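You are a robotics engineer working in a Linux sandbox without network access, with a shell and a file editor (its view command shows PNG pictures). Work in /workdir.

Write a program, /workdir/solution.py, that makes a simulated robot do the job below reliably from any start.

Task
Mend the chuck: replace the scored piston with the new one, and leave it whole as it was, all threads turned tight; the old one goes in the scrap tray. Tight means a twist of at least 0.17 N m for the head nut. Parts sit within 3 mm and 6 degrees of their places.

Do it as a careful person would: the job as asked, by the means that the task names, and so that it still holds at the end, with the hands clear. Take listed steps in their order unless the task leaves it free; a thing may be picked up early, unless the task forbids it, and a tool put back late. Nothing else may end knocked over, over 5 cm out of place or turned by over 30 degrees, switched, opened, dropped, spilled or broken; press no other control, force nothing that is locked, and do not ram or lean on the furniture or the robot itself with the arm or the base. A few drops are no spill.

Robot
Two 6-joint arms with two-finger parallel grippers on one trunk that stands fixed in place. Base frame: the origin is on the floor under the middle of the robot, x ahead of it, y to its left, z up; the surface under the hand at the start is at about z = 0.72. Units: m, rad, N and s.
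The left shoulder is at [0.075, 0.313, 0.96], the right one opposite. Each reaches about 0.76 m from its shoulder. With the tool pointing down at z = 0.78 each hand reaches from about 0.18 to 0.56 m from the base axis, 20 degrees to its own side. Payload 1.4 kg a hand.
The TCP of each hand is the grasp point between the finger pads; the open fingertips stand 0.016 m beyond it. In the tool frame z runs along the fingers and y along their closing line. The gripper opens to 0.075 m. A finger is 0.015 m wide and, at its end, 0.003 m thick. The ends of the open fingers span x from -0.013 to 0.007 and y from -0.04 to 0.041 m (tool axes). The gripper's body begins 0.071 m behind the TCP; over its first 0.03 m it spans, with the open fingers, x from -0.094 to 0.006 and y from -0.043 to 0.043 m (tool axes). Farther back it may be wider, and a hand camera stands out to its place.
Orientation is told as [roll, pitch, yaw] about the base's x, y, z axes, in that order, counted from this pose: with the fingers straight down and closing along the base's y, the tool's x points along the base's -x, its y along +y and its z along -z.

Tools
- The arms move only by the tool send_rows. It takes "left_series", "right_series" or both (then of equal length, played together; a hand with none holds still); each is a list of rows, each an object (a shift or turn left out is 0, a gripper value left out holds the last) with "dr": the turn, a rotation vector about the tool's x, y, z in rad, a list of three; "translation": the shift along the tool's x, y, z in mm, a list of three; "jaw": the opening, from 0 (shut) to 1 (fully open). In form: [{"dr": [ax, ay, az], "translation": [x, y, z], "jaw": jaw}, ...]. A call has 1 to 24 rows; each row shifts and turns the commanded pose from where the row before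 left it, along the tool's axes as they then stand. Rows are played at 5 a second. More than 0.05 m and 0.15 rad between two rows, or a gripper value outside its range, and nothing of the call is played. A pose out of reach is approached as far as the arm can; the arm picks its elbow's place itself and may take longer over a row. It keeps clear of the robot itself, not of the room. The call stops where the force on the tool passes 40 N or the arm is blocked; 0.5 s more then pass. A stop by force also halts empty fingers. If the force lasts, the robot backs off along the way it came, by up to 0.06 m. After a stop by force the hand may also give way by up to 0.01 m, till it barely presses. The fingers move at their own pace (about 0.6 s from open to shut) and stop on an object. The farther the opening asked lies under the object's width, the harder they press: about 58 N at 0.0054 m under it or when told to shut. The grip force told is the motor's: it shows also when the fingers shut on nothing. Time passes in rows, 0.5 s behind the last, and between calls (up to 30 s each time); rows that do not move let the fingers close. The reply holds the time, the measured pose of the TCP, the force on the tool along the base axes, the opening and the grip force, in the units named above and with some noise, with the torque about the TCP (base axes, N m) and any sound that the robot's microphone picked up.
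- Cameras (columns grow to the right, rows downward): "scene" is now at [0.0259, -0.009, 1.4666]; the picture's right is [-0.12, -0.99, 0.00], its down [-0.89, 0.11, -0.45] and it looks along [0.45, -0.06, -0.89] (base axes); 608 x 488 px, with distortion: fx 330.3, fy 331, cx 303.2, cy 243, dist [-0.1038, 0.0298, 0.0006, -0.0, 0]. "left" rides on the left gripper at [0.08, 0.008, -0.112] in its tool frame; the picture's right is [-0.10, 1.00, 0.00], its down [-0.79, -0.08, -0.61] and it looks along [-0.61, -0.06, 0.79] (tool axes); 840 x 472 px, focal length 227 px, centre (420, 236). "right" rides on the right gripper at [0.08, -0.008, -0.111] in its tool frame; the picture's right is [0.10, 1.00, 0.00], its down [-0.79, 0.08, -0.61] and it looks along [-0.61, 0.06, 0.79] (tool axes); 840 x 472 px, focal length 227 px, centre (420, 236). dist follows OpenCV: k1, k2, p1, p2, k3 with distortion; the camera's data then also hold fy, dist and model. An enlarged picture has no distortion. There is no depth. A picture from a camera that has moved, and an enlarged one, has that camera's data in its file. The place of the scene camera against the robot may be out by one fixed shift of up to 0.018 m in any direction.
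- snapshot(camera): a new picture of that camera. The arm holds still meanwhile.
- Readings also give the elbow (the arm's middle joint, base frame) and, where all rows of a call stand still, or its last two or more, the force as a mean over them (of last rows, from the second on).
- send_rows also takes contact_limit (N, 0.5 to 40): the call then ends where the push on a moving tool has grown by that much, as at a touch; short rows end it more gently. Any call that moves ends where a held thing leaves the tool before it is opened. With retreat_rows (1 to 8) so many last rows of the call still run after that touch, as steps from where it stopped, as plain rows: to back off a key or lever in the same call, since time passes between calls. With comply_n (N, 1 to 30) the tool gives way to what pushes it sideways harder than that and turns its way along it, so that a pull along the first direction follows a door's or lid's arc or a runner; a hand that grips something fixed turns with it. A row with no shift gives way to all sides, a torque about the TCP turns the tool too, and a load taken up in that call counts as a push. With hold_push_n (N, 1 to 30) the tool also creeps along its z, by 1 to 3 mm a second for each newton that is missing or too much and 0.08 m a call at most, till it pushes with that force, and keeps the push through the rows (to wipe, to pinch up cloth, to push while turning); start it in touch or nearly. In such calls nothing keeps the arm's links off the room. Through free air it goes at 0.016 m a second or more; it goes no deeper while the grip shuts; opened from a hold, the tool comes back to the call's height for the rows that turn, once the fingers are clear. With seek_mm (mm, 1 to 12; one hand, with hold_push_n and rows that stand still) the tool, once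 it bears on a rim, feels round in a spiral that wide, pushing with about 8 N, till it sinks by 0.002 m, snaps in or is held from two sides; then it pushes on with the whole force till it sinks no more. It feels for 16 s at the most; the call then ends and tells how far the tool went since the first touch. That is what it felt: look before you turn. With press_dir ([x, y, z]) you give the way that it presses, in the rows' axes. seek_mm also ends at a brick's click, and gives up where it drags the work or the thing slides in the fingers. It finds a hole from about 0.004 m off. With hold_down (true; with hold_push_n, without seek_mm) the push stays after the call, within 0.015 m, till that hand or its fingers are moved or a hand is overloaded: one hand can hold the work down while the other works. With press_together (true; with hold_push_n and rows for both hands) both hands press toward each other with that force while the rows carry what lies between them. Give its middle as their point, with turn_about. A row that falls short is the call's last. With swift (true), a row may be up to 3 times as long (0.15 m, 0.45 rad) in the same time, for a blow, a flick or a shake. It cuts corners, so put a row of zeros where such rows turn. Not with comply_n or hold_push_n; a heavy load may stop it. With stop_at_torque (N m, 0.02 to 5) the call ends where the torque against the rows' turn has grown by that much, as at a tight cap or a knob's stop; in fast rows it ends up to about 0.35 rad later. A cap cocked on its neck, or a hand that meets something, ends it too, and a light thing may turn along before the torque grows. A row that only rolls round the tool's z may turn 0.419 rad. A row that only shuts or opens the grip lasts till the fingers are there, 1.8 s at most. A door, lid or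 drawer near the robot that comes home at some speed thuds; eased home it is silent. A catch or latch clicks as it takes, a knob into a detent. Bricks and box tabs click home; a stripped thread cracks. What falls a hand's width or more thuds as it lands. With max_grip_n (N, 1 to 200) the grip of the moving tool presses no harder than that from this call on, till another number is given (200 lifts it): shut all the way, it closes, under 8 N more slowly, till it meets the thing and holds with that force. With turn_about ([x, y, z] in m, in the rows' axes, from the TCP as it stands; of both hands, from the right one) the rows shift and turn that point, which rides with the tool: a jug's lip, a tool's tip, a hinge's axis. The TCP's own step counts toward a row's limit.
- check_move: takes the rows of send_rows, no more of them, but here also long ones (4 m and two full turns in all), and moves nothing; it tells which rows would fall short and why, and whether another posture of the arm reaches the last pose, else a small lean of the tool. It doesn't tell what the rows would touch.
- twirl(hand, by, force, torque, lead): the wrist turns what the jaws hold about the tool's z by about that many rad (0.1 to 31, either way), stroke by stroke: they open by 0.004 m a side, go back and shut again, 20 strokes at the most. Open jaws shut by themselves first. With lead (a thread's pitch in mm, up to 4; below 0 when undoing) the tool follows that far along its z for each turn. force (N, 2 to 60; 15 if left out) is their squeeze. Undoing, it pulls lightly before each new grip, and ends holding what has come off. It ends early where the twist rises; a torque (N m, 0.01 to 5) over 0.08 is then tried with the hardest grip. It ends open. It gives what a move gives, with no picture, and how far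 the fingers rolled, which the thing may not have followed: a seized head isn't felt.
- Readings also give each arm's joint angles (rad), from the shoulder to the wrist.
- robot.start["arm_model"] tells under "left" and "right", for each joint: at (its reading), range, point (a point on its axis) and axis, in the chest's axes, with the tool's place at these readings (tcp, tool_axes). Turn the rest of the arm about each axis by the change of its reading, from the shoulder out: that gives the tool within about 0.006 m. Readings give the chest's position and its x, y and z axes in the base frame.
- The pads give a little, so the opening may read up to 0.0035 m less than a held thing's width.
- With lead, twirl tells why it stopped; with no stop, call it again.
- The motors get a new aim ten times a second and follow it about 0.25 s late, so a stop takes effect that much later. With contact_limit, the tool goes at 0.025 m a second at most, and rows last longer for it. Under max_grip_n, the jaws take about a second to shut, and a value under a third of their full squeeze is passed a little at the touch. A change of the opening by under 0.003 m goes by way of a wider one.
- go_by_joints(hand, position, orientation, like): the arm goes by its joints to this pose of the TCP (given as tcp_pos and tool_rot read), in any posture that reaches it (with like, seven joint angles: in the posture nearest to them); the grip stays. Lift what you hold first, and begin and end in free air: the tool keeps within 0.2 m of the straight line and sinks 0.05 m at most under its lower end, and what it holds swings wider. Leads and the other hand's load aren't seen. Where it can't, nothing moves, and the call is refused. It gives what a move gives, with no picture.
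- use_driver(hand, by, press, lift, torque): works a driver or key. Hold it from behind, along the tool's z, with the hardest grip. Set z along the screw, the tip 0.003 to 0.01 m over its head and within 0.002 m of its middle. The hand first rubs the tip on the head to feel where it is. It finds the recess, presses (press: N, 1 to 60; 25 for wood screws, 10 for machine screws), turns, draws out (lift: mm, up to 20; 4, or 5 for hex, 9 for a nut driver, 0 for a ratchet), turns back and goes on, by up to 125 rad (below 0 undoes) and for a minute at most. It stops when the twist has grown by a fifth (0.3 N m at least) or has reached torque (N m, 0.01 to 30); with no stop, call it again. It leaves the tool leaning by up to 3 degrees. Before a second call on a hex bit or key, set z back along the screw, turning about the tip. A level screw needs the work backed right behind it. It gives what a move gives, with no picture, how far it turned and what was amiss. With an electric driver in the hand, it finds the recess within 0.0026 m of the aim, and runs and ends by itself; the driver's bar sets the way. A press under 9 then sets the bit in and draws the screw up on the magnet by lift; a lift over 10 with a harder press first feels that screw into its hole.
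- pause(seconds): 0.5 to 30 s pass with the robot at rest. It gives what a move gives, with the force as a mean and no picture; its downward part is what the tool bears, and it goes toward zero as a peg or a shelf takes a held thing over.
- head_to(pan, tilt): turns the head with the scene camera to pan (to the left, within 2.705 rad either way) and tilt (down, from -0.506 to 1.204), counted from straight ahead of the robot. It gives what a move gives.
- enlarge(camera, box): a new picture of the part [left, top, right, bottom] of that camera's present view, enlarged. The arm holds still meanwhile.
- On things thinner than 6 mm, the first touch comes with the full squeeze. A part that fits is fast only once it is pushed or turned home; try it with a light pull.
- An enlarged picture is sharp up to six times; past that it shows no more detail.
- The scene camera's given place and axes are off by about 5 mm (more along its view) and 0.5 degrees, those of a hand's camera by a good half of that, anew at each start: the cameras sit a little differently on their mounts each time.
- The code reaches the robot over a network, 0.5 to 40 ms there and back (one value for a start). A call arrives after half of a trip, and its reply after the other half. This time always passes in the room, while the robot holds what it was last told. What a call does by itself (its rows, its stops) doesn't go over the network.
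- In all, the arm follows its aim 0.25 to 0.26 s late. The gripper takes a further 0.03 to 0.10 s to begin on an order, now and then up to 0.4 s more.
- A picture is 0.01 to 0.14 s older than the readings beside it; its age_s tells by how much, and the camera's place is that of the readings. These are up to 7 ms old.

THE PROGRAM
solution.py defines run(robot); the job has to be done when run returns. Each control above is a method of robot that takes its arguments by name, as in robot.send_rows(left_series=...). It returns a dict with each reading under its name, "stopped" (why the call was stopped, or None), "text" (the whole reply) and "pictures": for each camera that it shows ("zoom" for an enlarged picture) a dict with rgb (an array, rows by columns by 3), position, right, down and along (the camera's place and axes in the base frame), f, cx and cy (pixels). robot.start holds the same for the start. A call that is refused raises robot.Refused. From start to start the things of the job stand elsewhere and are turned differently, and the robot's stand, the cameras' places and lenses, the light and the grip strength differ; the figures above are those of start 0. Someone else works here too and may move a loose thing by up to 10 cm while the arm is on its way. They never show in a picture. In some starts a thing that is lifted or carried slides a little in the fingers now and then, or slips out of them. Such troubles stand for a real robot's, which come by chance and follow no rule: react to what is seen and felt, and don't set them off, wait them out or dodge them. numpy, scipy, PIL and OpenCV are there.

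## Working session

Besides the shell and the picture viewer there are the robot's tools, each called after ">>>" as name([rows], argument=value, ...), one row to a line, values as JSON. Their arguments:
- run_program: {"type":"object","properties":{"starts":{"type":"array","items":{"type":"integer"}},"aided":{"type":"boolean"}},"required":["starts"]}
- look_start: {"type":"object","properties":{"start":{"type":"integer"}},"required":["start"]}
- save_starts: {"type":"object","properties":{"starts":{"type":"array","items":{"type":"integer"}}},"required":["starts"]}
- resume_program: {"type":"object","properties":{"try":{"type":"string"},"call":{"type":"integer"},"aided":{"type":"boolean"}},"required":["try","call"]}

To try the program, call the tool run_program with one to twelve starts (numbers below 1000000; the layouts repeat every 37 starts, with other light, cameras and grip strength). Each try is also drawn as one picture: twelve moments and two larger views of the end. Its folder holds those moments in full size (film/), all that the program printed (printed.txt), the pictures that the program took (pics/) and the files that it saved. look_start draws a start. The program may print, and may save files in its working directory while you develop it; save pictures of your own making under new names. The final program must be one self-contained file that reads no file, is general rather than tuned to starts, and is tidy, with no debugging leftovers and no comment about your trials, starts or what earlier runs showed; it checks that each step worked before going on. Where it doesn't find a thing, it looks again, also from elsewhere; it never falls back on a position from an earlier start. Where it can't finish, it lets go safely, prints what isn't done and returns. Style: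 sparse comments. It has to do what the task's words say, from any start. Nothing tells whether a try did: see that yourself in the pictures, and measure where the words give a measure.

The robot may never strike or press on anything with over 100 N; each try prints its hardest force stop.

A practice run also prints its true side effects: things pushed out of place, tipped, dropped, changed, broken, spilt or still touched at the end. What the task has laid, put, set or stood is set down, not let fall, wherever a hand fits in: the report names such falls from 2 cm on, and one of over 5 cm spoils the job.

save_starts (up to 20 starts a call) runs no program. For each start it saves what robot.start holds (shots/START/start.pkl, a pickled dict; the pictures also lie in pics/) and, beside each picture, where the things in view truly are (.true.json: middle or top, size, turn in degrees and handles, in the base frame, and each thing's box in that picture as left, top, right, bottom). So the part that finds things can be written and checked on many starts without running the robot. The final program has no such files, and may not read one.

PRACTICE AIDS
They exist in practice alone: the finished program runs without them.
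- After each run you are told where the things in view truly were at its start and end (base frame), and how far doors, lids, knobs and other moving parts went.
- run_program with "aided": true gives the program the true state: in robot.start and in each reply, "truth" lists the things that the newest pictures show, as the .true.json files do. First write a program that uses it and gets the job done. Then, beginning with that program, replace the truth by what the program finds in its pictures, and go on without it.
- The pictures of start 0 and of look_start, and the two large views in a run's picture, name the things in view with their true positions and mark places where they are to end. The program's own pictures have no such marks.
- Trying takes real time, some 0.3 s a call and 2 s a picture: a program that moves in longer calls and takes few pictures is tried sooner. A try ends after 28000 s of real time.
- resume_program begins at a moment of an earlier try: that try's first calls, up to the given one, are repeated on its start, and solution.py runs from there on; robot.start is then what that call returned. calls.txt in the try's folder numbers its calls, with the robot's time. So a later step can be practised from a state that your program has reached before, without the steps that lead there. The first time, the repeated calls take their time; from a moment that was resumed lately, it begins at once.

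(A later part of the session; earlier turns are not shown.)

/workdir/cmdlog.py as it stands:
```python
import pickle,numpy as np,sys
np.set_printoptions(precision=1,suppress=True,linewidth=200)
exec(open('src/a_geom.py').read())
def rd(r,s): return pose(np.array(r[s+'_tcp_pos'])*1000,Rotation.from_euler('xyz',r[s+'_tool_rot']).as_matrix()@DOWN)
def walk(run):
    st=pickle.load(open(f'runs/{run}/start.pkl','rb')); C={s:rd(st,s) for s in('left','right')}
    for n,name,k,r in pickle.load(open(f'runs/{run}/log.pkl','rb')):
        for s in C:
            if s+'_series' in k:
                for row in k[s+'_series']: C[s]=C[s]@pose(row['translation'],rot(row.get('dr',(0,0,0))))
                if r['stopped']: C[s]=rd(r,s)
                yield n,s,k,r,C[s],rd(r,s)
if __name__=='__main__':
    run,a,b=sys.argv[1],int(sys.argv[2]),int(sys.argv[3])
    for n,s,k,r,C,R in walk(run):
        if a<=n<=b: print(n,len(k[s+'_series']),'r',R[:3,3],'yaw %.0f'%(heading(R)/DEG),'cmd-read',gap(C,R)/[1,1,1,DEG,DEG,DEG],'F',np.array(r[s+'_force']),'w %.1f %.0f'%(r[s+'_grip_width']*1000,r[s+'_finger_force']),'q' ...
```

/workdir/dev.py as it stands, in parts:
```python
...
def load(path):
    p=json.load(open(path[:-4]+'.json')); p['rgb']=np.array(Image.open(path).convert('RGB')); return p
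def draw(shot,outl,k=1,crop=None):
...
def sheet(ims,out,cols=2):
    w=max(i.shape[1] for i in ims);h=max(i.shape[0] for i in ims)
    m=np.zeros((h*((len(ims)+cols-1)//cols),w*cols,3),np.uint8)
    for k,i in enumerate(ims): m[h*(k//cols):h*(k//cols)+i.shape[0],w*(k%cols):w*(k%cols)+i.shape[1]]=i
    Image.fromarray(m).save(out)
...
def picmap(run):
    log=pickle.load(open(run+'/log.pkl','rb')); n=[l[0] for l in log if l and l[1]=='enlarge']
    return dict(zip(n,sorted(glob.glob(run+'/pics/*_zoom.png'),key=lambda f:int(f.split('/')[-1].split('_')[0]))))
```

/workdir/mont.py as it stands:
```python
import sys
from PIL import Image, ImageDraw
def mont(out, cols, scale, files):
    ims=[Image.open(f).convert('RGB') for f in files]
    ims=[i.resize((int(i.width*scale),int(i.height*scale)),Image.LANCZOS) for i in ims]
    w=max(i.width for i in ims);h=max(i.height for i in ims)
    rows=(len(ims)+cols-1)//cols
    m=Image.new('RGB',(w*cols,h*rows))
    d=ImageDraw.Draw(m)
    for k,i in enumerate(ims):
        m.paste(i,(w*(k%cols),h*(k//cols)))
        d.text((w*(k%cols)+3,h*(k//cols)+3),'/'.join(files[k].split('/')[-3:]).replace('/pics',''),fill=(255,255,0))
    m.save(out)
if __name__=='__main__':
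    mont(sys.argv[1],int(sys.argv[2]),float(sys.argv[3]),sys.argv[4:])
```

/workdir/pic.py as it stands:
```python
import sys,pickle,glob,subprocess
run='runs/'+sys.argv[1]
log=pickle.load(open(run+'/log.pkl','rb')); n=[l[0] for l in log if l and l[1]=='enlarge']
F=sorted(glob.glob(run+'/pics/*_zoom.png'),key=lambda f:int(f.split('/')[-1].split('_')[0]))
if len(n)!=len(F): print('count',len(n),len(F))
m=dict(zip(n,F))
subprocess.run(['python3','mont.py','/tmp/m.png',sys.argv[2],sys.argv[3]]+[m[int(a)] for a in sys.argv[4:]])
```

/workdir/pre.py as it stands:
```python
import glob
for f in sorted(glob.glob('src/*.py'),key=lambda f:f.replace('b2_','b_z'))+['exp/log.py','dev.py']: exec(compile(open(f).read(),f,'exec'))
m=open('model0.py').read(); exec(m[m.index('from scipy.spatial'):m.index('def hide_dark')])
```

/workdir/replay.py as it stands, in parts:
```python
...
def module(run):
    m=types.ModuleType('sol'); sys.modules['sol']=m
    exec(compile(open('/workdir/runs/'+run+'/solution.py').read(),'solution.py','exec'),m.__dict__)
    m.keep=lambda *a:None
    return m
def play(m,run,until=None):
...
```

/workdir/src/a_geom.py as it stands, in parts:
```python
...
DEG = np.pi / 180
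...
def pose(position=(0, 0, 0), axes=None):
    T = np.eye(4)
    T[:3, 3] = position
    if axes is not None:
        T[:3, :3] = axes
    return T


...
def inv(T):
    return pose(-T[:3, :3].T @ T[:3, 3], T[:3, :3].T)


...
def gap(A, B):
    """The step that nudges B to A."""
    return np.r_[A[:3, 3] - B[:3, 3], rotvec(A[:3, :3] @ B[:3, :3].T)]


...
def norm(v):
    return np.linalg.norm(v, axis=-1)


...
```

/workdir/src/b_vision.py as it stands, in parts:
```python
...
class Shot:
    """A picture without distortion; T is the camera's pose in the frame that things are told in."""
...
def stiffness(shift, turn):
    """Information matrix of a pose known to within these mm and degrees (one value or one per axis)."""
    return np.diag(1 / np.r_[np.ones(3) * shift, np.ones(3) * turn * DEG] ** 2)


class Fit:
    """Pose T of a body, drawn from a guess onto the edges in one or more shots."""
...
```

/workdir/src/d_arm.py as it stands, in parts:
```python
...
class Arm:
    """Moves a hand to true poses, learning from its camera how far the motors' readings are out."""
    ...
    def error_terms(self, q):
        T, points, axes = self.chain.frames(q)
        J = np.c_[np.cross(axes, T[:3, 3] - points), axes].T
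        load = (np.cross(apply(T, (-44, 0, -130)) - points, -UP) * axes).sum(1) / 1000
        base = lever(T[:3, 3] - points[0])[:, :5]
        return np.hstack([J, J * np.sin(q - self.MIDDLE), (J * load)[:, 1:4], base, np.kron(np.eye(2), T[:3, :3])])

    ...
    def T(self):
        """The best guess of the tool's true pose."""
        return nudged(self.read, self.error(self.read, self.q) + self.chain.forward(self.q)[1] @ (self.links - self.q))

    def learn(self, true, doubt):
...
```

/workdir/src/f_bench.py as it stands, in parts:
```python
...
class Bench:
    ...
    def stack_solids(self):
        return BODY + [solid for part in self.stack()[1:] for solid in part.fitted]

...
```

View /tmp/m.png

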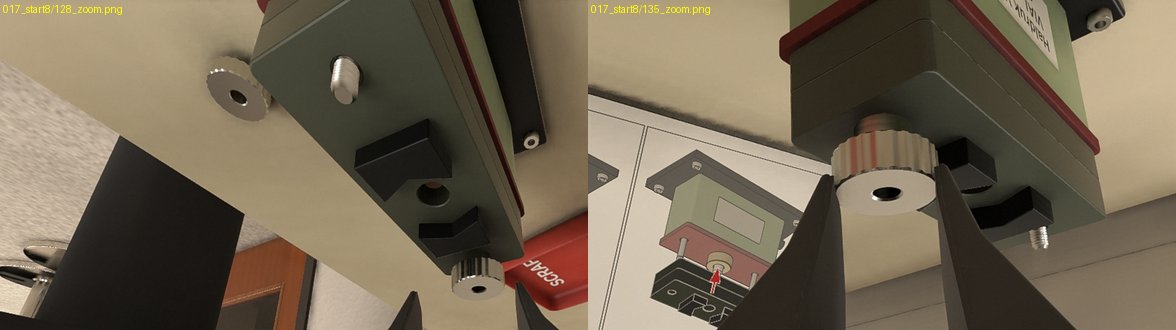

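```bash
cd /workdir && cat > t18.py <<'E'
from replay import *
m=module('017_start8'); globals().update({k:v for k,v in m.__dict__.items() if k not in('run','play')}); exec(open('dev.py').read())
for until in (105,109,110,111):
    j,out=play(m,'017_start8',until); a=j.arm
    print(until,'read',a.read[:3,3],'T',a.T[:3,3],'err',gap(a.T,a.read)/U)
print([l for l in out.split('\n') if 'fix' in l or 'mount' in l])
print('errors',a.errors[:6]/DEG,a.errors[6:12]/DEG,a.errors[12:15]/DEG,a.errors[15:18],a.errors[18:20]/DEG)
print('chuck',j.chuck.T[:3,3])
p=load(picmap('runs/017_start8')[112]); j.nuts[1].seated=True
shot=Shot(p,a.T@a.mount); C=j.chuck.T
best=None
for d in [(0,0,0),(0,0,10),(0,0,20),(10,-10,20),(10,-10,10)]:
    f=Fit([shot],j.stack_solids(),pose(d)@C,stiffness(20,2),search=15,slack=4); f=Fit([shot],j.stack_solids(),f.T,stiffness(20,2))
    print(f.score,gap(C@inv(f.T)@a.T,a.T)/U)
    if best is None or f.score>best.score: best=f
sheet([draw(shot,best.outlines)],'/tmp/m.png',1)
E
python3 t18.py
```

```text
105 read [537.7  86.2 856.5] T [541.53  93.41 853.84] err [ 3.83  7.21 -2.66  0.62  4.38  1.71]
109 read [540.2  80.4 850.6] T [545.11  90.15 847.5 ] err [ 4.91  9.75 -3.1   0.61  4.4   1.94]
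110 read [540.5  57.3 870.4] T [550.36  66.59 865.69] err [ 9.86  9.29 -4.71 -0.05  2.55  1.87]
111 read [539.3  57.7 869.6] T [549.12  66.93 864.96] err [ 9.82  9.23 -4.64 -0.06  2.52  1.91]
['mount 0.7844840645872437 [ 2.36 -0.63  0.46  0.12  0.5   0.09]', '  fix 22 0.74 882 [ 6.3   4.74  0.51 -0.38  3.08  1.86]', '  fix 24 0.75 827 [1.62 1.19 0.35 0.04 0.04 0.1 ]', '  fix 26 0.69 808 [ 0.8  -0.02 -0.04  0.07 -0.16  0.02]', '  fix 28 0.70 883 [-0.27  0.52  0.57  0.03 -0.1   0.01]', '  fix 30 0.72 898 [ 0.69 -0.17  0.31 -0.04 -0.04  0.06]', '  fix 32 0.71 954 [0.51 1.02 0.07 0.03 0.09 0.17]', '  fix 34 0.70 705 [ 1.25 -0.65  0.35 -0.01 -0.17 -0.11]', '  fix 96 0.69 181 [-1.22 -0.25  0.18  0.16 -0.37 -0.17]', '  fix 105 0.70 539 [-2.9   0.96 -1.43  0.26  0.02 -0.02]']
errors [ 0.08  0.03 -0.73  2.99 -1.11  2.26] [ 0.05 -0.03  0.15 -0.08 -0.16  0.05] [1.55 1.59 1.57] [20.06  6.57  2.  ] [ 0.09 -0.1 ]
chuck [542.99 126.39 720.  ]
0.19571685769190467 [-13.37  -8.62   4.94  -1.04   1.86   2.84]
0.6699135506540833 [-10.46   6.99 -17.03   2.39   2.83  -0.19]
0.6700089322998325 [-10.46   7.   -17.03   2.39   2.83  -0.19]
0.6696579872416213 [-10.46   7.   -17.03   2.39   2.83  -0.19]
0.6699788676670383 [-10.45   6.99 -17.04   2.4    2.83  -0.18]
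```

```bash
cd /workdir && cat t13.py; cat t16.py | head -60; for s in 23 16 5 11 19; do echo == $s; grep -E "SWEEP|undone" runs/017_start$s/out.txt | tr -d '\n' | sed 's/  undone [0-9.]* rise//g; s/SWEEP/\nSWEEP/g'; echo; done
```

```text
from replay import *
run=sys.argv[1]; m=module(run); rec=[]; L=m.Arm.learn; S=m.Bench.see
def learn(a,true,doubt): rec.append(dict(k='fix',n=len(a.robot.log),side=a.side,read=a.read,q=a.q,links=a.links,true=true,doubt=doubt)); L(a,true,doubt)
def see(j,a,t,reach):
    ok=S(j,a,t,reach)
    if ok and t not in j.nuts: rec.append(dict(k='see',n=len(a.robot.log),side=a.side,read=a.read,q=a.q,links=a.links,rel=m.inv(a.T)@t.T,name=t.name))
    return ok
m.Arm.learn=learn; m.Bench.see=see
j,out=play(m,run); print(run,len(j.robot.log),len(rec))
pickle.dump((rec,j.chuck.T),open('/workdir/runs/'+run+'/rec.pkl','wb'))
exec(open('pre.py').read())
import os
from scipy.optimize import minimize
class R: pass
def terms(a,q):
    A=a.error_terms(q)[:,:30]; T=a.chain.frames(q)[0]; r=T[:3,3]-a.chain.points[0]
    tilt=np.array([np.r_[np.cross(e,r),e] for e in np.eye(3)[:2]]).T
    return np.hstack([A,tilt])
def data(run,side,skip=()):
    rec,C=pickle.load(open('runs/'+run+'/rec.pkl','rb')); r=R(); f='runs/'+run+'/start.pkl'; r.start=pickle.load(open(f if os.path.exists(f) else 'shots/%s/start.pkl'%run.split('start')[-1],'rb'))
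    a=Arm(r,side); out=[]; last=None
    for e in rec:
        if e['side']!=side or e['n'] in skip: continue
        A=terms(a,e['q']); play=A[:,:6]@(e['links']-e['q'])
        if e['k']=='fix':
            if any(norm(gap(e['read'],o[4])/[25,25,25,.2,.2,.2])<1 for o in out): continue
            lever=np.eye(6); lever[:3,3:]=np.cross(np.eye(3),C[:3,3]+UP*60-e['read'][:3,3]).T
            out.append((A,gap(e['true'],e['read'])-play,e['doubt'],np.linalg.inv(lever),e['read'],e))
        elif norm(e['read'][:2,3]-C[:2,3])>200:
            P=e['read']@e['rel']; z=720+4*(e['name']=='scored piston' and rec[[x is e for x in rec].index(True)-1].get('name')=='scrap tray')
            z=e.get('z',z); d=P[:3,3]-e['read'][:3,3]; h=np.r_[0,0,1,np.cross(d,UP)]
            out.append(((h@A)[None],np.array([z-P[2,3]-h@play]),None,None,e['read'],e))
    s=np.sign(a.chain.points[0][1])
    W=np.mean([terms(a,a.chain.solve(g,a.chain.guess(g))[0])[:3] for g in [hand((x,s*y,800),0) for x in(300,450) for y in(0,150,300)]],0)
    return out,W
names='q1 q23 q456 sin cos sag basexy basez tool toolrot tilt sp sr cp cr meanxy meanz sagmean'.split()
def prior(h,W):
    D=np.r_[h[0]*DEG,[h[1]*DEG]*2,[h[2]*DEG]*3,[h[3]*DEG]*6,[h[4]*DEG]*6,[h[5]*DEG]*3,h[6],h[6],h[7],[h[8]]*3,[h[9]*DEG]*3,[h[10]*DEG]*2]
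    m=np.zeros(32); m[18:21]=h[17]*DEG; I=np.diag(1/D**2); I2=I+W.T@np.diag(1/np.array([h[15],h[15],h[16]])**2)@W
    return np.linalg.solve(I2,I@m),np.linalg.inv(I2)
def nll(h,verbose=False):
    tot=0
    for key,(out,W) in DS.items():
        m,P=prior(h,W)
        for A,y,d,b,_,e in out:
            N=np.eye(1)*1.2**2 if d is None else d+np.linalg.inv(stiffness(h[11],h[12]))+b@np.linalg.inv(stiffness(h[13],h[14]))@b.T
            S=A@P@A.T+N; v=y-A@m; tot+=.5*(v@np.linalg.solve(S,v)+np.linalg.slogdet(S)[1])
            if verbose and d is None: print('  ',key,e['name'],e['read'][:3,3].round(),'%.1f +- %.1f'%(v[0],np.sqrt(S[0,0])))
            K=P@A.T@np.linalg.inv(S); m=m+K@v; P=P-K@A@P
        if verbose>1: print(key,m[:6]/DEG,m[21:24],m[30:]/DEG)
    return tot
if __name__=='__main__':
  DS={(r,s):data(r,s,k) for r,s,k in(('016_start3','left',(213,221)),('016_start6','left',()),('016_start6','right',()),('016_start1','right',()),('016_start23','left',()))}
  h0=np.array([2.5,2.5,2.5,1,1,1.5,15,3,1.2,.25,.001,.7,.15,.01,.01,100,100,.001]); print(nll(h0,1))
  h1=np.array([1,1,2.5,.7,.7,1,20,15,1,.2,.3,.7,.15,.2,.15,9,3,1]); print(nll(h1,1))
  r=minimize(lambda x:nll(h1*np.exp(x))+.5*(x@x),np.zeros(len(h1)),method='L-BFGS-B',options=dict(maxiter=30)); h=h1*np.exp(r.x); print(dict(zip(names,h.round(2).tolist())),nll(h,2))
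== 23

SWEEP [ 22.   -97.79  58.21] -1.5 0.7 -1.0 -1.6 1.5 0.9 -4.1 -3.9 -1.5 -3.6 -2.1 0.4 -1.9 10.9
SWEEP [ 32.   -88.71  31.29] 2.0 0.6 0.9 0.0 0.8 1.9 -0.6 0.9 1.2 0.6 0.5 -0.3 0.7 -0.0 -0.1 1.4 0.5 9.0
== 16

SWEEP [  12.   -122.45  105.55] 1.2 0.9 1.7 2.0 0.9 0.7 1.6 0.9 1.5 8.4
SWEEP [  12.   -126.77   89.23] 0.9 1.8 2.0 1.5 1.4 1.0 1.6 1.9 1.0 6.5
SWEEP [  12.   -126.77   89.23]
SWEEP [  12.   -126.77   89.23]
SWEEP [  12.   -126.77   89.23]
SWEEP [  12.   -126.77   89.23]
SWEEP [  12.   -126.77   89.23]
SWEEP [  12.   -126.77   89.23]
== 5

SWEEP [  12.  -116.9  105.1] 0.7 0.9 0.8 0.7 0.5 1.1 0.4 1.1 1.2 10.5
SWEEP [  12.   -127.51   94.49] 0.9 1.4 0.5 1.3 0.8 0.6 1.1 1.4 1.0 8.8
SWEEP [  12.   -127.51   94.49]
SWEEP [  12.   -127.51   94.49]
SWEEP [  12.  -116.9  105.1]
SWEEP [  12.  -116.9  105.1]
== 11

SWEEP [ 22.   -47.04  90.96] 0.0 0.2 0.3 -0.1 0.6 0.2 -0.4 0.3 0.2 0.2 0.6 -0.1 0.4 0.2 0.4 6.3
SWEEP [  0.  -87.1  86.9] 1.3 1.2 1.5 2.0 0.5 1.4 1.4 0.8 1.3 1.0 1.6 1.4 8.7
SWEEP [  0.  -87.1  86.9]
SWEEP [  0.  -87.1  86.9]
SWEEP [ 22.   -47.04  90.96]
SWEEP [ 22.   -47.04  90.96]
== 19

SWEEP [ 32.   -47.87  90.13] -1.8 -5.7 -4.1 -4.4 -2.8 -2.8 -3.7 -3.6 0.3 -2.9 -3.2 -2.7 -2.7 -1.4 -3.1 8.1
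SWEEP [  0.   -87.98  86.02] 1.0 1.7 1.4 1.3 1.0 1.2 1.3 1.1 1.0 1.1 0.7 1.1 8.6
SWEEP [  0.   -87.98  86.02]
SWEEP [  0.   -87.98  86.02]
SWEEP [ 32.   -47.87  90.13]
SWEEP [ 32.   -47.87  90.13]
```

```bash
cd /workdir && (for s in 23 19 16 5 11 12 33 3 4 20; do echo 017_start$s; done | OMP_NUM_THREADS=1 xargs -P2 -n1 python3 t13.py > /tmp/t13.log 2>&1 &) ; f=runs/017_start23/out.txt; awk '/STEP 7/,/TROUBLE 538/' $f | cut -c1-150 | grep -v held | head -64
```

```text
STEP 7 put_on ['new piston'] call 354 cpu 37
BRING new piston 3.0 7.0 left
  travel left [ 503. -108.  797.] level 780.0 clash 0 22
  fix 358 0.58 98 [-1.43  0.62  0.86  0.21 -0.61  0.02]
  see 359 new piston 20 0 ('0.77 213', array([ 508.21, -116.49,  719.79]), array([-2.82, -1.54, -0.21, -0.13,  0.04,  0.  ]))
  travel left [528.  88. 839.] level 840.0 clash 0 17
  fix 370 0.71 528 [ 0.28  1.07  0.87 -0.03 -0.02  0.1 ]
  lined up 374 [ 0.49 -0.45 22.4  -0.26 -0.27 -0.15]
375 entered -1.0 T [529.4  87.3 824.3] aim-read [ -0.7  -1.1 -10.3   0.1   0.1   0.1] F [-1.3  1.8  5.7] M [-0.06 -0.04 -0.04] w 8.5 54
  fix 379 0.70 522 [-0.66 -1.02 -0.89  0.07  0.11 -0.15]
  lined up 383 [ 0.83  0.   22.93 -0.08 -0.24  0.04]
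384 entered -2.3 T [528.8  87.8 823.1] aim-read [ 0.3 -0.8 -9.1 -0.   0.1 -0.2] F [-1.2  1.9  5.3] M [0.15 0.06 0.04] w 8.5 55
  fix 388 0.69 522 [ 0.5   0.49  0.39 -0.08 -0.01 -0.03]
  lined up 394 [ 0.02  0.66 22.4   0.23 -0.23  0.4 ]
395 entered -1.3 T [529.2  86.7 824. ] aim-read [  0.2   0.3 -10.   -0.2  -0.   -0.2] F [-3.7  0.1  3.6] M [ 0.03 -0.04  0.09] w 8.5 55
  fix 399 0.70 525 [ 0.24  0.43 -0.29  0.07  0.09 -0.  ]
  lined up 402 [-0.19  0.02 22.4  -0.07 -0.06 -0.03]
403 entered -1.6 T [529.5  88.3 823.7] aim-read [ 0.1 -0.9 -9.8  0.2 -0.1  0. ] F [-1.7  1.5  4.7] M [ 0.09 -0.03  0.04] w 8.8 55
  fix 408 0.70 521 [-0.27 -0.67  0.39 -0.05  0.12 -0.06]
  lined up 411 [-0.19  0.58 21.89  0.16  0.15 -0.02]
412 entered -1.6 T [528.4  87.  823.7] aim-read [-0.3 -0.5 -9.7 -0.3  0.3  0.1] F [-1.6  1.3  5.3] M [ 0.   -0.01 -0.07] w 8.8 55
  fix 416 0.69 532 [ 0.2   0.33 -0.18 -0.04  0.03  0.09]
  lined up 424 [ 1.1  -0.68 23.66 -0.26 -0.25  0.01]
425 entered -0.4 T [533.4  85.4 824.7] aim-read [ -3.2   1.6 -10.7   0.6   0.9   0.1] F [0.4 0.8 4.3] M [-0.05  0.12  0.  ] w 8.8 55
  fix 429 0.70 521 [ 0.2   0.01  0.17  0.02  0.03 -0.17]
  lined up 433 [ 0.07  0.09 21.54  0.15  0.01 -0.26]
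434 entered -3.3 T [528.4  87.5 821.9] aim-read [ 0.7  0.9 -8.  -0.   0.1  0.2] F [-1.8  1.8  4.6] M [ 0.05  0.09 -0.01] w 8.8 55
  fix 437 0.70 528 [ 0.19  0.04 -0.38 -0.09 -0.05 -0.02]
  lined up 442 [ 0.34 -0.57 22.58 -0.12 -0.18 -0.08]
443 entered -1.4 T [529.1  86.3 823.8] aim-read [ 0.1  0.4 -9.8  0.1  0.2  0.3] F [-0.5  0.7  6.2] M [-0.13 -0.05 -0.04] w 8.8 55
  fix 448 0.71 523 [-0.33 -0.12  0.29 -0.13  0.11 -0.15]
  lined up 451 [ 0.03 -0.53 22.8   0.01 -0.14  0.  ]
452 entered -1.0 T [530.1  87.1 824.2] aim-read [  0.6   1.  -10.3   0.    0.1  -0. ] F [-5.6  1.3  5.8] M [ 0.04 -0.12  0.1 ] w 8.8 55
  fix 456 0.70 526 [ 0.18  0.33 -0.11  0.02  0.03  0.05]
  lined up 458 [ 0.57 -0.2  22.85 -0.04 -0.19 -0.04]
459 entered -2.2 T [528.5  87.9 823. ] aim-read [-0.5 -0.1 -9.   0.   0.3  0.3] F [-1.1  0.8  4.1] M [-0.06 -0.02 -0.03] w 8.8 55
  fix 463 0.70 524 [-0.09 -0.28 -0.1  -0.11  0.16 -0.17]
  lined up 467 [-0.52 -0.05 22.08  0.13  0.26 -0.09]
468 entered -0.9 T [530.   85.9 824.4] aim-read [  0.    0.1 -10.5  -0.2  -0.1   0.3] F [-1.6  1.   7.9] M [ 0.02 -0.11  0.01] w 8.8 55
  fix 473 0.70 525 [ 0.55  0.42  0.39 -0.06 -0.1   0.02]
  lined up 475 [ 0.31  0.41 22.63  0.14 -0.25 -0.06]
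476 entered -0.0 T [535.2  86.4 824.9] aim-read [ -6.    1.4 -10.8   0.4   1.7   0.2] F [-1.7  0.   2.8] M [ 0.05  0.03 -0.01] w 8.8 55
TROUBLE 476 the new piston does not go on to its seat
   TRUTH [('new piston', [0.543, 0.076, 0.808], 148.0, 2), ('head gasket', [0.574, 0.24, 0.723], -90.0, 0), ('guide bush', [0.43, 0.037, 0.727], -101.
  travel left [529.  87. 839.] level 840.0 clash 0 8
  fix 482 0.70 525 [-0.71 -1.02  0.13 -0.03  0.04 -0.16]
  lined up 486 [ 0.38 -0.13 22.1   0.08 -0.19 -0.05]
487 entered -1.7 T [528.5  86.8 823.6] aim-read [ 0.9  0.5 -9.5 -0.2  0.2  0.3] F [-4.3  0.5  4.9] M [0.14 0.04 0.04] w 8.8 55
  fix 491 0.70 538 [ 0.65  1.86 -0.16 -0.07  0.05  0.13]
  lined up 494 [ 0.65 -0.06 23.13 -0.18 -0.21 -0.03]
495 entered -1.3 T [529.5  87.3 823.9] aim-read [ -0.2  -0.7 -10.    0.1   0.2   0.1] F [-1.8  0.4  4.9] M [-0.11 -0.08 -0.09] w 8.8 55
  fix 502 0.70 522 [-0.3  -1.01 -0.29  0.12  0.08 -0.08]
  lined up 506 [-0.48  0.23 21.5   0.06  0.03  0.16]
507 entered -1.8 T [528.9  86.4 823.5] aim-read [ 0.5  0.3 -9.5  0.   0.  -0.4] F [-3.1  0.6  5.9] M [ 0.02 -0.08  0.05] w 8.8 55
  fix 511 0.70 526 [ 0.08  0.38  0.11 -0.04  0.   -0.02]
  lined up 513 [-0.3   0.26 22.72 -0.16  0.05  0.19]
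514 entered -1.6 T [529.5  88.3 823.8] aim-read [ 0.3 -0.7 -9.8  0.1 -0.2 -0.1] F [-3.1  1.7  4.7] M [ 0.09 -0.01  0.04] w 8.6 56
  fix 519 0.70 518 [ 0.51  0.36  0.56 -0.01 -0.03  0.12]
  lined up 524 [-0.46  0.05 22.09  0.09  0.1  -0.05]
525 entered -9.6 T [527.9  87.9 815.8] aim-read [ 0.7 -0.7 -1.8 -0.4 -0.2  0.1] F [ 1.3 -1.   0.6] M [0.02 0.08 0.01] w 8.6 55
527 pressed -0.3 T [527.9  87.8 805. ] aim-read [-20.4   8.5 -23.8   2.2   5.   -0. ] F [ 2.  -1.4  4.6] M [-0.02  0.02 -0.02] w 8.6 55
  fix 531 0.69 556 [-0.    0.17 -0.59 -0.11  0.2  -0.12]
  sits 532 new piston 0.73 44 [-0.06 -0.12  0.53  0.26 -0.13  0.  ]
STEP 8 put_on ['gasket'] call 532 cpu 44
```

```bash
cd /workdir && f=runs/017_start23/out.txt; awk '/STEP 7/,/TROUBLE 538/' $f | grep held | head -8 | cut -c1-150; grep -E "chuck\?|spot" $f; python3 - <<'E'
import pickle
for n,name,k,r in pickle.load(open('runs/017_start23/log.pkl','rb')):
    if n in (374,375,383,384,394,395,402,403,411,412,433,434,442,443,486,487,506,507,513,514,524,525):
        print(n,[(t['centre'],t.get('tilt')) for t in r['truth'] if t['name']=='new piston'],end='; ')
E
python3 pic.py 017_start23 3 0.6 369 370 523; grep -A1 "TROUBLE 537" $f | cut -c1-700; awk '/STEP 8/,/TROUBLE 537/' $f | cut -c1-200
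```

```text
  held 365 new piston 0.70 189 [-0.3  0.  -0.4  0.  -0.1 -0. ] 0.71 188 [-0.3 -0.  -0.6  0.1 -0.7 -0.1]
  held 367 new piston 0.78 188 [-0.  -0.   0.1  0.  -0.  -0. ] 0.78 188 [-0.2 -0.   0.1  0.1 -0.5 -0.1]
  held 369 new piston 0.78 188 [ 0. -0. -0.  0. -0. -0.] 0.78 188 [-0.1 -0.  -0.   0.1 -0.3 -0.1]
  held 378 new piston 0.79 188 [ 0. -0. -0.  0. -0. -0.] 0.78 188 [-0.  -0.  -0.   0.1 -0.2 -0.1]
  held 387 new piston 0.78 188 [-0. -0.  0.  0. -0. -0.] 0.78 188 [-0.1 -0.   0.   0.1 -0.2 -0. ]
  held 398 new piston 0.78 188 [ 0. -0. -0.  0. -0. -0.] 0.78 189 [-0.  -0.  -0.   0.  -0.2 -0. ]
  held 407 new piston 0.78 190 [ 0. -0.  0.  0. -0. -0.] 0.78 189 [-0.  -0.   0.   0.  -0.1 -0. ]
  held 415 new piston 0.79 190 [ 0.  0. -0.  0. -0. -0.] 0.79 189 [ 0.  -0.  -0.1  0.1 -0.1 -0. ]
chuck? [528. 100. 720.] (0.7553651314598199, array([537.59,  83.37, 727.32]), -89.6059593074477)
  spot head nut [-21.24 -89.45   0.  ] 0.8
  spot head nut [-85.24 -89.01   0.  ] 1.7
  spot jaw head [-165.13  -72.46    0.  ] 4.4
  spot guide bush [  42.65 -105.89    0.  ] 3.2
  spot gasket [-164.36   39.54    0.  ] 14.5
  spot scored piston [ 106.43 -138.33    0.  ] 4.6
374 [([0.536, 0.077, 0.809], 0)]; 375 [([0.536, 0.077, 0.807], 0)]; 383 [([0.537, 0.078, 0.811], 0)]; 384 [([0.536, 0.078, 0.807], 0)]; 394 [([0.536, 0.078, 0.81], 0)]; 395 [([0.537, 0.077, 0.807], 0)]; 402 [([0.536, 0.079, 0.81], 0)]; 403 [([0.537, 0.078, 0.807], 0)]; 411 [([0.535, 0.078, 0.81], 0)]; 412 [([0.536, 0.077, 0.806], 0)]; 433 [([0.535, 0.079, 0.809], 0)]; 434 [([0.536, 0.078, 0.805], 0)]; 442 [([0.535, 0.076, 0.811], 0)]; 443 [([0.536, 0.076, 0.807], 0)]; 486 [([0.536, 0.079, 0.809], 0)]; 487 [([0.536, 0.078, 0.806], 0)]; 506 [([0.536, 0.078, 0.809], 0)]; 507 [([0.536, 0.077, 0.807], 0)]; 513 [([0.536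, 0.079, 0.81], 0)]; 514 [([0.536, 0.078, 0.807], 0)]; 524 [([0.534, 0.077, 0.809], 1)]; 525 [([0.535, 0.077, 0.798], 1)]; TROUBLE 537 the left hand cannot hold the gasket there
   TRUTH [('new piston', [0.535, 0.077, 0.788], 148.0, 0), ('head gasket', [0.636, 0.232, 0.723], -92.0, 0), ('jaw head', [0.464, 0.242, 0.737], 180.0, 0), ('head nut', [0.446, 0.1, 0.729], -147.0, 0), ('head nut', [0.452, 0.161, 0.729], -135.0, 0), ('scrap tray', None, 169.0, None), ('scrap tray', [0.619, -0.103, 0.732], 169.0, 0), ('spray bottle', [0.65, 0.5, 1.035], -20.0, 0), ('blue piston tray', [0.465, -0.372, 0.725], -90.0, 0), ('drawer', [0.674, 0.65, 0.78], None, None)]
STEP 8 put_on ['gasket'] call 532 cpu 44
BRING gasket 9.476009484592629 9.003735232702777 left
  travel left [577. 252. 760.] level 900.0 clash 11 25
  fix 535 0.75 129 [-1.47 -1.92 -0.17 -0.07  0.16 -0.19]
  see 536 gasket 20 0 ('0.05 221', array([586.19, 241.26, 719.51]), array([ 8.94, -7.32, -0.79,  0.  ,  0.  , -1.71]))
  see 536 gasket 20 9 ('0.04 220', array([583.75, 241.55, 728.63]), array([ 6.5 , -7.03,  8.32,  0.  ,  0.  , -2.18]))
  see 536 gasket 20 -9 ('0.04 223', array([588.19, 241.13, 711.12]), array([10.93, -7.46, -9.19,  0.  ,  0.  , -1.6 ]))
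  see 537 gasket 110 0 ('0.72 183', array([638.19, 238.48, 718.3 ]), array([ 60.93, -10.1 ,  -2.01,  -0.02,  -0.01,  -2.21]))
TROUBLE 537 the left hand cannot hold the gasket thereTraceback (most recent call last):
  File "/workdir/pic.py", line 7, in <module>
    subprocess.run(['python3','mont.py','/tmp/m.png',sys.argv[2],sys.argv[3]]+[m[int(a)] for a in sys.argv[4:]])
                                                                               ~^^^^^^^^
KeyError: 523
```

View /tmp/m.png

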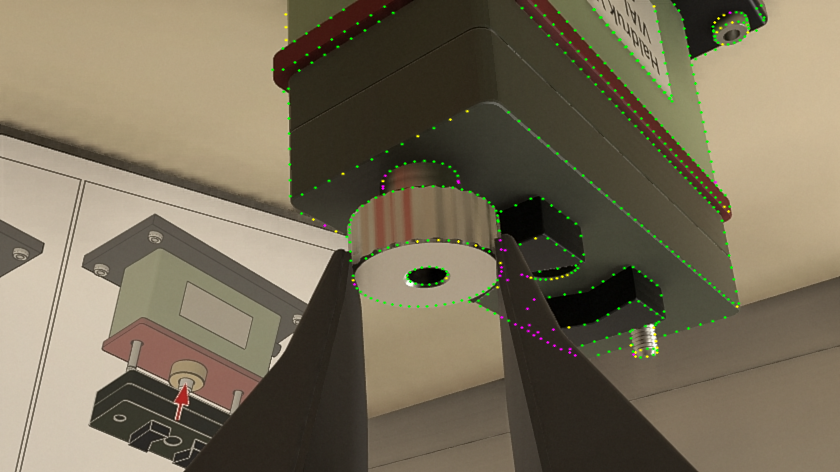

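```bash
cd /workdir && grep -E "see [0-9]+ [a-z ]+ 110" runs/01[67]_*/out.txt | cut -c1-200; sleep 100; cat /tmp/t13.log; for s in 23 19 16 5 11 12 33 3 4 20; do awk -v s=$s '/^  fix/{gsub(/[\[\]]/," "); d=sqrt($5*$5+$6*$6+$7*$7); if(d>3&&$2>40||$3<0.6) print s,$0}' runs/017_start$s/out.txt; done
```

```text
runs/017_start23/out.txt:  see 537 gasket 110 0 ('0.72 183', array([638.19, 238.48, 718.3 ]), array([ 60.93, -10.1 ,  -2.01,  -0.02,  -0.01,  -2.21]))
runs/017_start3/out.txt:  see 492 head nut 110 0 ('0.83 52', array([315.54, 204.96, 720.  ]), array([-69.15, -42.2 ,  -0.  ,  -0.01,  -0.  ,  -0.  ]))
runs/017_start4/out.txt:  see 339 jaw head 110 0 ('0.81 235', array([363.57, 456.03, 719.29]), array([11.49, 79.29, -1.26, -0.04,  0.01, -3.45]))
017_start19 825 55
017_start23 543 57
017_start16 493 47
017_start5 648 55
017_start11 642 51
23   fix 324 0.73 656   1.75  4.39  3.79 -1.04 -1.13 -0.3  
23   fix 358 0.58 98  -1.43  0.62  0.86  0.21 -0.61  0.02 
19   fix 320 0.71 143  -2.94 -0.9   0.59  0.25 -0.15  0.18 
16   fix 241 0.55 107   1.58  0.02 -3.12 -0.04 -0.81 -0.   
16   fix 298 0.55 100   1.69  0.37 -1.32  0.29 -0.32  0.01 
16   fix 328 0.57 277   0.24  1.69 -1.26 -0.33 -0.57 -0.15 
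16   fix 405 0.70 258   0.04  2.95  0.73  0.16 -0.6   0.18 
16   fix 426 0.69 257  -0.89 -1.22 -2.64  0.02 -0.31 -0.06 
5   fix 267 0.00 0  -0.  0. -0.  0.  0. -0. 
5   fix 539 0.66 361  -1.3  -4.55 -1.59 -0.21  0.53 -0.69 
5   fix 557 0.70 383   3.46  4.84  1.52  0.08 -0.43  0.24 
12   fix 267 0.62 166   1.55  1.51 -2.09  0.56 -0.26  0.12 
12   fix 283 0.74 656  -7.29  5.08  2.87  0.71 -0.6  -2.06 
12   fix 433 0.71 195  -1.88 -1.11 -2.42  0.27 -0.19  0.07 
12   fix 472 0.70 409  -4.98 -5.39 -1.98 -0.02 -0.06 -0.92 
33   fix 240 0.00 0  -0.  0.  0.  0.  0.  0. 
33   fix 254 0.74 652   0.41 -9.84 -4.24 -3.23  1.81 -1.97 
33   fix 286 0.57 177   1.18  0.32 -3.42  0.5  -0.51 -0.02 
33   fix 338 0.57 294   0.16  1.37 -1.42 -0.29 -0.67 -0.21 
3   fix 257 0.00 4  0. 0. 0. 0. 0. 0. 
3   fix 385 0.74 204   0.3  -2.04 -2.61  0.31  0.1  -0.07 
20   fix 216 0.67 153  -0.55 -3.08 -5.89 -1.14 -0.15  0.14 
20   fix 286 0.69 140  -0.5  -3.56 -5.64 -1.16 -0.53  0.04 
```

```bash
cd /workdir && cat > t19.py <<'E'
exec(open('pre.py').read())
class R: pass
for s in (23,19,16,5,11):
    run='017_start%d'%s; rec,C=pickle.load(open('runs/'+run+'/rec.pkl','rb')); r=R(); r.start=pickle.load(open('runs/'+run+'/start.pkl','rb'))
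    side=rec[0]['side']; a=Arm(r,side); E=[e for e in rec if e['side']==side and e['k']=='fix']
    for e in E: a.read,a.q,a.links=e['read'],e['q'],e['links']; a.learn(e['true'],e['doubt'])
    print(s,'off',(a.errors[:6]/DEG).round(1))
    for e in E:
        A=a.error_terms(e['q']); v=gap(e['true'],e['read'])-A[:,:6]@(e['links']-e['q'])-A@a.errors
        if e['q'][2]<44*DEG or norm(v[:3])>3: print('  ',e['n'],(e['q']/DEG).round(),(v/U).round(1))
print(a.chain.range.T/DEG)
E
python3 t19.py; python3 cmdlog.py 017_start5 527 560; python3 cmdlog.py 017_start19 35 60
```

```text
23 off [ 0.   0.6 -0.6 -2.4  2.   0.4]
   35 [ 16.  64.  32.  83.  66. -81.] [-0.8 -0.3 -0.   0.  -0.  -0. ]
   128 [ 23.  65.  31.  72.  59. -63.] [ 0.3  0.2 -0.   0.1 -0.   0. ]
   535 [-3. 78. 33. 72. 76. 87.] [-1.  -1.2 -0.1 -0.   0.2 -0.1]
19 off [-0.6  0.4 -0.2 -2.9 -1.3  1.3]
   37 [ 31.  66.  29.  80. 123.  75.] [-1.  -0.8 -0.2  0.  -0.1  0. ]
   257 [23. 61. 42. 71. 91. -1.] [-0.4  0.5 -0.4 -0.1 -0.1  0.1]
   400 [23. 60. 42. 72. 91. -1.] [ 0.7  0.3 -0.2 -0.2  0.4 -0. ]
   586 [ 19.  61.  43.  68.  61. -70.] [-0.4 -0.5 -0.7 -0.1 -0.  -0.1]
   602 [ 19.  63.  39.  71.  63. -70.] [-0.7 -1.1  0.1  0.2 -0.2 -0.3]
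   612 [ 20.  63.  39.  70.  63. -70.] [-0.6 -0.8  0.4  0.2 -0.2 -0.3]
   626 [ 20.  63.  38.  72.  63. -70.] [-1.  -0.8 -0.5  0.1 -0.2 -0.3]
   639 [ 21.  64.  36.  73.  65. -69.] [-0.7 -1.6  0.1  0.  -0.3 -0.4]
   653 [ 20.  64.  36.  72.  64. -70.] [-0.4 -1.1  0.3  0.1 -0.2 -0.3]
   668 [ 21.  65.  34.  74.  65. -69.] [-1.  -2.3  0.  -0.  -0.2 -0.4]
   683 [ 21.  65.  35.  73.  65. -69.] [-1.8 -0.7 -0.9  0.1 -0.1 -0.3]
   698 [ 21.  66.  32.  75.  65. -69.] [-1.9 -1.5 -0.7  0.1 -0.2 -0.3]
16 off [ 0.3  0.8 -0.2  1.1  0.4  0.1]
   27 [ 18.  56.  43.  78.  88. -41.] [-0.3  0.2 -0.3 -0.1 -0.1  0. ]
   106 [  20.   60.   40.   82.   78. -107.] [ 0.6  0.4  0.1  0.1 -0.2 -0. ]
   264 [33. 71. 37. 55. 90.  1.] [ 0.5  0.7 -0.2 -0.1  0.   0.3]
   321 [ 19.  61.  42.  76.  90. -70.] [-0.1 -0.2 -0.4 -0.  -0.4  0.1]
   382 [ 19.  60.  43.  76.  89. -71.] [ 0.9 -1.1 -0.1  0.4  0.2  0. ]
5 off [-0.7  0.3  0.5  0.3 -3.2 -2.2]
   224 [36. 72. 41. 65. 92. 37.] [ 0.7 -0.1 -0.3  0.2 -0.1  0.1]
   305 [36. 72. 40. 66. 92. 37.] [ 1.1  0.2 -0.8  0.1 -0.5  0.2]
   539 [  4.  52.  57.  76. 105. 111.] [-1.1 -3.8 -1.4 -0.2  0.5 -0.6]
11 off [ 0.4  0.3 -0.2  0.3  1.1  3.6]
   37 [ 28.  65.  31.  78. 110.  70.] [ 0.3 -0.4 -0.   0.   0.1  0. ]
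   532 [ 22.  61.  41.  69.  68. -70.] [-0.4  0.3 -0.4 -0.1 -0.2 -0.3]
[[-148.  -88.    2.  -88.    2. -118.]
 [ 173.  118.  175.   88.  178.  118.]]
527 24 r [529.7 266.1 843.7] yaw 100 cmd-read [ 6.   3.5 -2.3  0.5 -0.1  0.1] F [ 4.3 -0.5  1. ] w 23.2 60 q [  4.  52.  59.  73. 103. 104.] 
528 4 r [531.5 268.2 843. ] yaw 105 cmd-read [ 9.7  7.  -5.4  1.1 -0.7  0.8] F [ 2.4 -1.4  2.2] w 23.2 59 q [  4.  53.  57.  75. 103. 109.] 
530 2 r [531.6 268.3 843.3] yaw 106 cmd-read [11.2  6.6 -7.3  1.  -1.3  0.5] F [ 5.  -2.5  2. ] w 23.2 59 q [  4.  53.  57.  75. 103. 110.] 
531 2 r [531.6 268.5 843. ] yaw 106 cmd-read [15.1 10.3 -3.1  2.  -2.4  0.8] F [-10.8  -0.9  -0.7] w 23.2 59 q [  4.  53.  57.  75. 103. 111.] 
532 2 r [532.  268.8 843.5] yaw 107 cmd-read [18.8 13.7  0.7  2.7 -3.4  0.9] F [-6.1 -1.7 -0.7] w 23.2 59 q [  4.  53.  57.  75. 104. 111.] 
533 2 r [531.9 268.8 843.2] yaw 107 cmd-read [22.4 16.1  5.2  2.9 -4.4  1.1] F [-13.9  -0.5  -1.5] w 23.2 59 q [  4.  53.  57.  75. 104. 111.] 
534 2 r [531.9 269.  843.9] yaw 107 cmd-read [25.9 17.   8.7  3.1 -5.3  1.1] F [-14.6  -1.2  -3.3] w 23.2 59 q [  4.  53.  58.  75. 104. 111.] 
535 2 r [532.1 269.5 846. ] yaw 107 cmd-read [29.2 17.5 10.9  3.3 -6.2  1.2] F [-7.4 -2.3 -3.6] w 23.2 59 q [  4.  53.  57.  76. 104. 111.] 
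536 2 r [532.7 269.2 848.9] yaw 107 cmd-read [32.  19.2 12.3  3.5 -7.2  1.4] F [ 4.  -2.6 -0.7] w 23.2 59 q [  4.  53.  56.  76. 104. 111.] 
537 1 r [532.7 269.4 850.1] yaw 106 cmd-read [35.7 19.8 15.2  3.5 -8.   1.7] F [15.3 -5.7 -1.1] w 23.2 59 q [  4.  52.  57.  76. 105. 111.] 
540 1 r [532.5 269.8 849.6] yaw 106 cmd-read [39.3 25.5 13.2  3.9 -8.4  2.4] F [-21.   -1.7  -4.2] w 23.2 59 q [  4.  53.  56.  76. 104. 111.] 
541 2 r [570.1 296.5 865.9] yaw 110 cmd-read [ 6.6  2.5  4.4  0.6 -0.8 -0.2] F [17.5 -2.3  0.8] w 23.2 59 q [  2.  52.  55.  69. 108. 112.] 
542 4 r [565.7 293.2 860.4] yaw 108 cmd-read [ 2.4 -4.2 -2.2  0.   0.9 -1.2] F [11.6 -1.4  1.2] w 23.2 59 q [  2.  52.  56.  70. 107. 111.] 
543 4 r [563.2 288.4 856.6] yaw 108 cmd-read [ 1.7 -3.3 -2.4 -0.2  0.8 -0.5] F [ 4.  -0.1 -0.1] w 23.2 59 q [  2.  54.  54.  72. 106. 110.] 
544 3 r [559.1 281.8 858.2] yaw 108 cmd-read [ 2.4 -0.5 -0.6  0.   0.3 -0.5] F [-7.2  0.7 -1.3] w 23.2 59 q [  3.  54.  52.  74. 105. 111.] 
545 3 r [555.2 277.  852.3] yaw 107 cmd-read [ 2.6  0.8  2.6  0.1 -0.1 -0.3] F [-2.2 -0.5 -0.6] w 23.2 59 q [  3.  56.  50.  76. 105. 111.] 
546 2 r [552.3 277.9 853.1] yaw 107 cmd-read [ 3.6 -0.3  2.3 -0.  -0.1 -0.4] F [ 3.8 -0.3  0.6] w 23.2 59 q [  3.  56.  50.  77. 105. 111.] 
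547 2 r [547.9 276.7 852. ] yaw 107 cmd-read [ 4.2  0.1  3.5 -0.  -0.4 -0.4] F [-11.8   1.9  -2.1] w 23.2 59 q [  3.  55.  51.  78. 105. 111.] 
548 6 r [544.  277.1 844.8] yaw 107 cmd-read [ 4.4 -0.5  4.1  0.  -0.3 -0.5] F [ 7.9 -0.6 -0.4] w 23.2 59 q [  3.  54.  55.  75. 105. 111.] 
549 2 r [544.4 277.8 842.9] yaw 107 cmd-read [  1.6   1.8 -11.4   0.2   1.4  -0.3] F [ 0.9 -0.5  4. ] w 23.2 59 q [  3.  55.  54.  75. 105. 111.] 
550 11 r [531.3 268.2 842.6] yaw -115 cmd-read [  3.4   9.3 -16.4   1.3   1.1  -0.3] F [-13.2  -0.1   2.4] w 23.2 59 q [   5.   51.   62.   72.   80. -110.] 
551 4 r [534.4 267.2 850.9] yaw -115 cmd-read [ 5.5  4.4  4.7  0.8 -0.3 -0.4] F [ 7.3 -1.5 -0.4] w 23.2 59 q [   5.   51.   59.   74.   79. -110.] 
552 11 r [540.5 281.  854. ] yaw 108 cmd-read [ 2.9  2.9 -0.  -0.2  0.6 -0.2] F [13.7 -1.6  1.2] w 23.2 59 q [  3.  53.  55.  76. 107. 112.] 
553 1 r [544.3 277.4 861.4] yaw 108 cmd-read [ 3.7  2.6 -1.4  0.1  0.6 -0.5] F [-7.2  1.2 -1.6] w 23.2 59 q [  3.  53.  53.  77. 105. 111.] 
554 1 r [538.6 279.  851.7] yaw 108 cmd-read [ 5.7  1.8  3.4  0.2 -0.1 -0.6] F [ 5.9 -2.   1.1] w 23.2 60 q [  3.  53.  56.  76. 105. 111.] 
555 1 r [540.1 278.3 857.7] yaw 108 cmd-read [ 4.6  0.9  2.3 -0.1  0.  -0.7] F [-9.6  1.4 -2.1] w 23.2 59 q [  3.  53.  54.  77. 105. 111.] 
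558 1 r [537.4 274.2 851.5] yaw 107 cmd-read [ 3.6 -2.5  1.9  0.   0.1 -0.6] F [ 4.8 -0.6  2.3] w 23.2 59 q [  3.  52.  57.  75. 105. 111.] 
559 1 r [534.7 270.5 852.3] yaw 107 cmd-read [ 5.  -0.2  1.2 -0.1 -0.1 -0.5] F [-10.2   2.4  -2.6] w 23.2 59 q [  4.  52.  57.  76. 105. 112.] 
560 1 r [535.7 273.1 852.1] yaw 107 cmd-read [ 4.7  1.3  1.2 -0.1  0.1 -0.4] F [ 1.  -1.7 -0.2] w 23.2 59 q [  4.  52.  57.  75. 105. 111.] 
36 14 r [531.6 -75.  866.4] yaw -46 cmd-read [-0.2 -1.2 -3.9 -0.5  0.2 -0.2] F [6.  4.  1.6] w 43.9 0 q [ 31.  66.  29.  80. 123.  75.] 
38 3 r [534.6 -75.3 842.4] yaw -47 cmd-read [ 0.4 -2.9 -2.6 -0.1  0.2 -0.1] F [-10.1  -5.7  -0.4] w 43.9 0 q [ 31.  67.  33.  76. 122.  76.] 
39 1 r [533.8 -76.3 842.8] yaw -46 cmd-read [ 2.  -2.8  3.2 -0.2 -0.3 -0.3] F [8.2 6.2 0.4] w 43.9 0 q [ 31.  66.  35.  74. 122.  75.] 
40 1 r [535.1 -76.8 843. ] yaw -46 cmd-read [ 0.1 -3.2 -0.6 -0.3  0.3 -0.4] F [-8.2 -4.7 -0.7] w 43.9 0 q [ 31.  67.  34.  75. 123.  75.] 
41 1 r [534.4 -77.1 842.9] yaw -46 cmd-read [ 0.8 -2.9 -0.5 -0.3  0.3 -0.5] F [-0.9 -1.1  0.4] w 23.8 58 q [ 31.  66.  35.  74. 123.  75.] 
42 7 r [537.  -90.5 838.2] yaw 91 cmd-read [ 2.8 -0.9 10.9  0.7 -0.7 -0. ] F [-1.   1.9 -7.4] w 23.8 59 q [ 19.  61.  45.  67.  61. -70.] 
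43 1 r [539.3 -88.7 840.5] yaw 91 cmd-read [ 0.5 -2.7  8.6  0.4 -0.3  0.2] F [3.6 1.7 1.5] w 43.6 0 q [ 19.  61.  44.  67.  61. -70.] 
44 7 r [529.  -77.5 839.4] yaw -46 cmd-read [ 3.9  1.4  2.9  0.5 -1.   0.1] F [-10.8  -8.2  -0.9] w 43.6 0 q [ 31.  68.  33.  77. 123.  76.] 
45 1 r [537.2 -75.7 847.7] yaw -47 cmd-read [-1.1 -3.  -1.5  0.   0.8  0.1] F [-3.4 -2.1  0.4] w 43.6 0 q [ 31.  67.  33.  75. 123.  75.] 
46 1 r [532.2 -76.8 841.3] yaw -46 cmd-read [ 0.2 -4.1 -3.2 -0.4  0.8 -0.1] F [-14.9 -11.1  -1. ] w 43.6 0 q [ 31.  66.  35.  75. 122.  75.] 
47 1 r [534.5 -79.  841.7] yaw -46 cmd-read [ 1.  -2.2 -0.6 -0.4  0.  -0.2] F [-3.7 -1.   0.6] w 43.6 0 q [ 31.  67.  33.  76. 122.  75.] 
48 1 r [533.7 -76.5 843.6] yaw -46 cmd-read [ 1.1  0.2  1.8  0.1 -0.5 -0.2] F [-8.4 -6.  -1.4] w 43.6 0 q [ 31.  67.  33.  76. 122.  75.] 
49 1 r [534.7 -76.2 842.2] yaw -47 cmd-read [ 0.1 -0.1  3.2 -0.4  0.1  0.2] F [-1.2 -1.3  0.3] w 23.4 59 q [ 31.  66.  35.  74. 122.  75.] 
50 7 r [534.9 -89.3 833.9] yaw 92 cmd-read [ 5.2 -2.4 14.3  0.9 -1.4 -0.6] F [-15.8  -3.4  -3.6] w 23.4 59 q [ 19.  62.  43.  68.  61. -70.] 
51 1 r [536.8 -88.3 838. ] yaw 92 cmd-read [ 3.3 -3.4 10.2  0.7 -0.7 -0.3] F [-2.9 -0.2  0.3] w 44.2 0 q [ 19.  62.  44.  67.  61. -70.] 
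52 7 r [528.4 -78.2 834.2] yaw -46 cmd-read [ 4.7  1.7  7.2  0.8 -1.9 -0.1] F [-4.4 -4.3 -1.2] w 44.2 0 q [ 31.  69.  30.  78. 123.  75.] 
53 2 r [537.3 -77.  847.1] yaw -46 cmd-read [-0.6 -2.5 -1.5 -0.1  0.3 -0.2] F [-4.4 -3.6 -0.7] w 44.2 0 q [ 31.  67.  32.  76. 123.  75.] 
54 1 r [534.4 -76.  844.7] yaw -46 cmd-read [-0.5 -0.9 -1.7  0.  -0.  -0.3] F [-7.5 -6.6 -0.2] w 44.2 0 q [ 31.  67.  33.  76. 122.  75.] 
55 1 r [534.4 -76.3 844.7] yaw -46 cmd-read [-0.5 -0.6 -1.7  0.   0.  -0.2] F [0.8 0.3 0. ] w 23.4 58 q [ 31.  67.  33.  76. 122.  75.] 
56 7 r [536.5 -89.1 837.8] yaw 91 cmd-read [ 2.5 -2.8  8.3  0.2 -0.7  0. ] F [-16.5  -2.5  -2.4] w 23.4 59 q [ 19.  61.  45.  67.  61. -70.] 
57 1 r [537.9 -88.6 839.1] yaw 91 cmd-read [ 1.1 -3.3  7.   0.1 -0.3  0.3] F [1.8 0.7 0.3] w 44.6 0 q [ 19.  61.  45.  66.  61. -69.] 
58 7 r [529.7 -77.7 837.4] yaw -46 cmd-read [ 2.4  1.   1.8  0.3 -0.7  0. ] F [11.1  7.4 -0.2] w 44.6 0 q [ 31.  67.  33.  76. 123.  75.] 
59 1 r [537.8 -76.6 848.5] yaw -46 cmd-read [-1.6 -2.  -4.  -0.2  0.7 -0.1] F [11.   7.8  1.1] w 44.6 0 q [ 31.  66.  33.  75. 122.  75.] 
60 1 r [532.8 -77.8 841.7] yaw -46 cmd-read [-2.8  0.  -7.3 -0.5  1.  -0.2] F [-6.1 -4.7  1.8] w 44.6 0 q [ 31.  66.  36.  74. 123.  75.] 
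```

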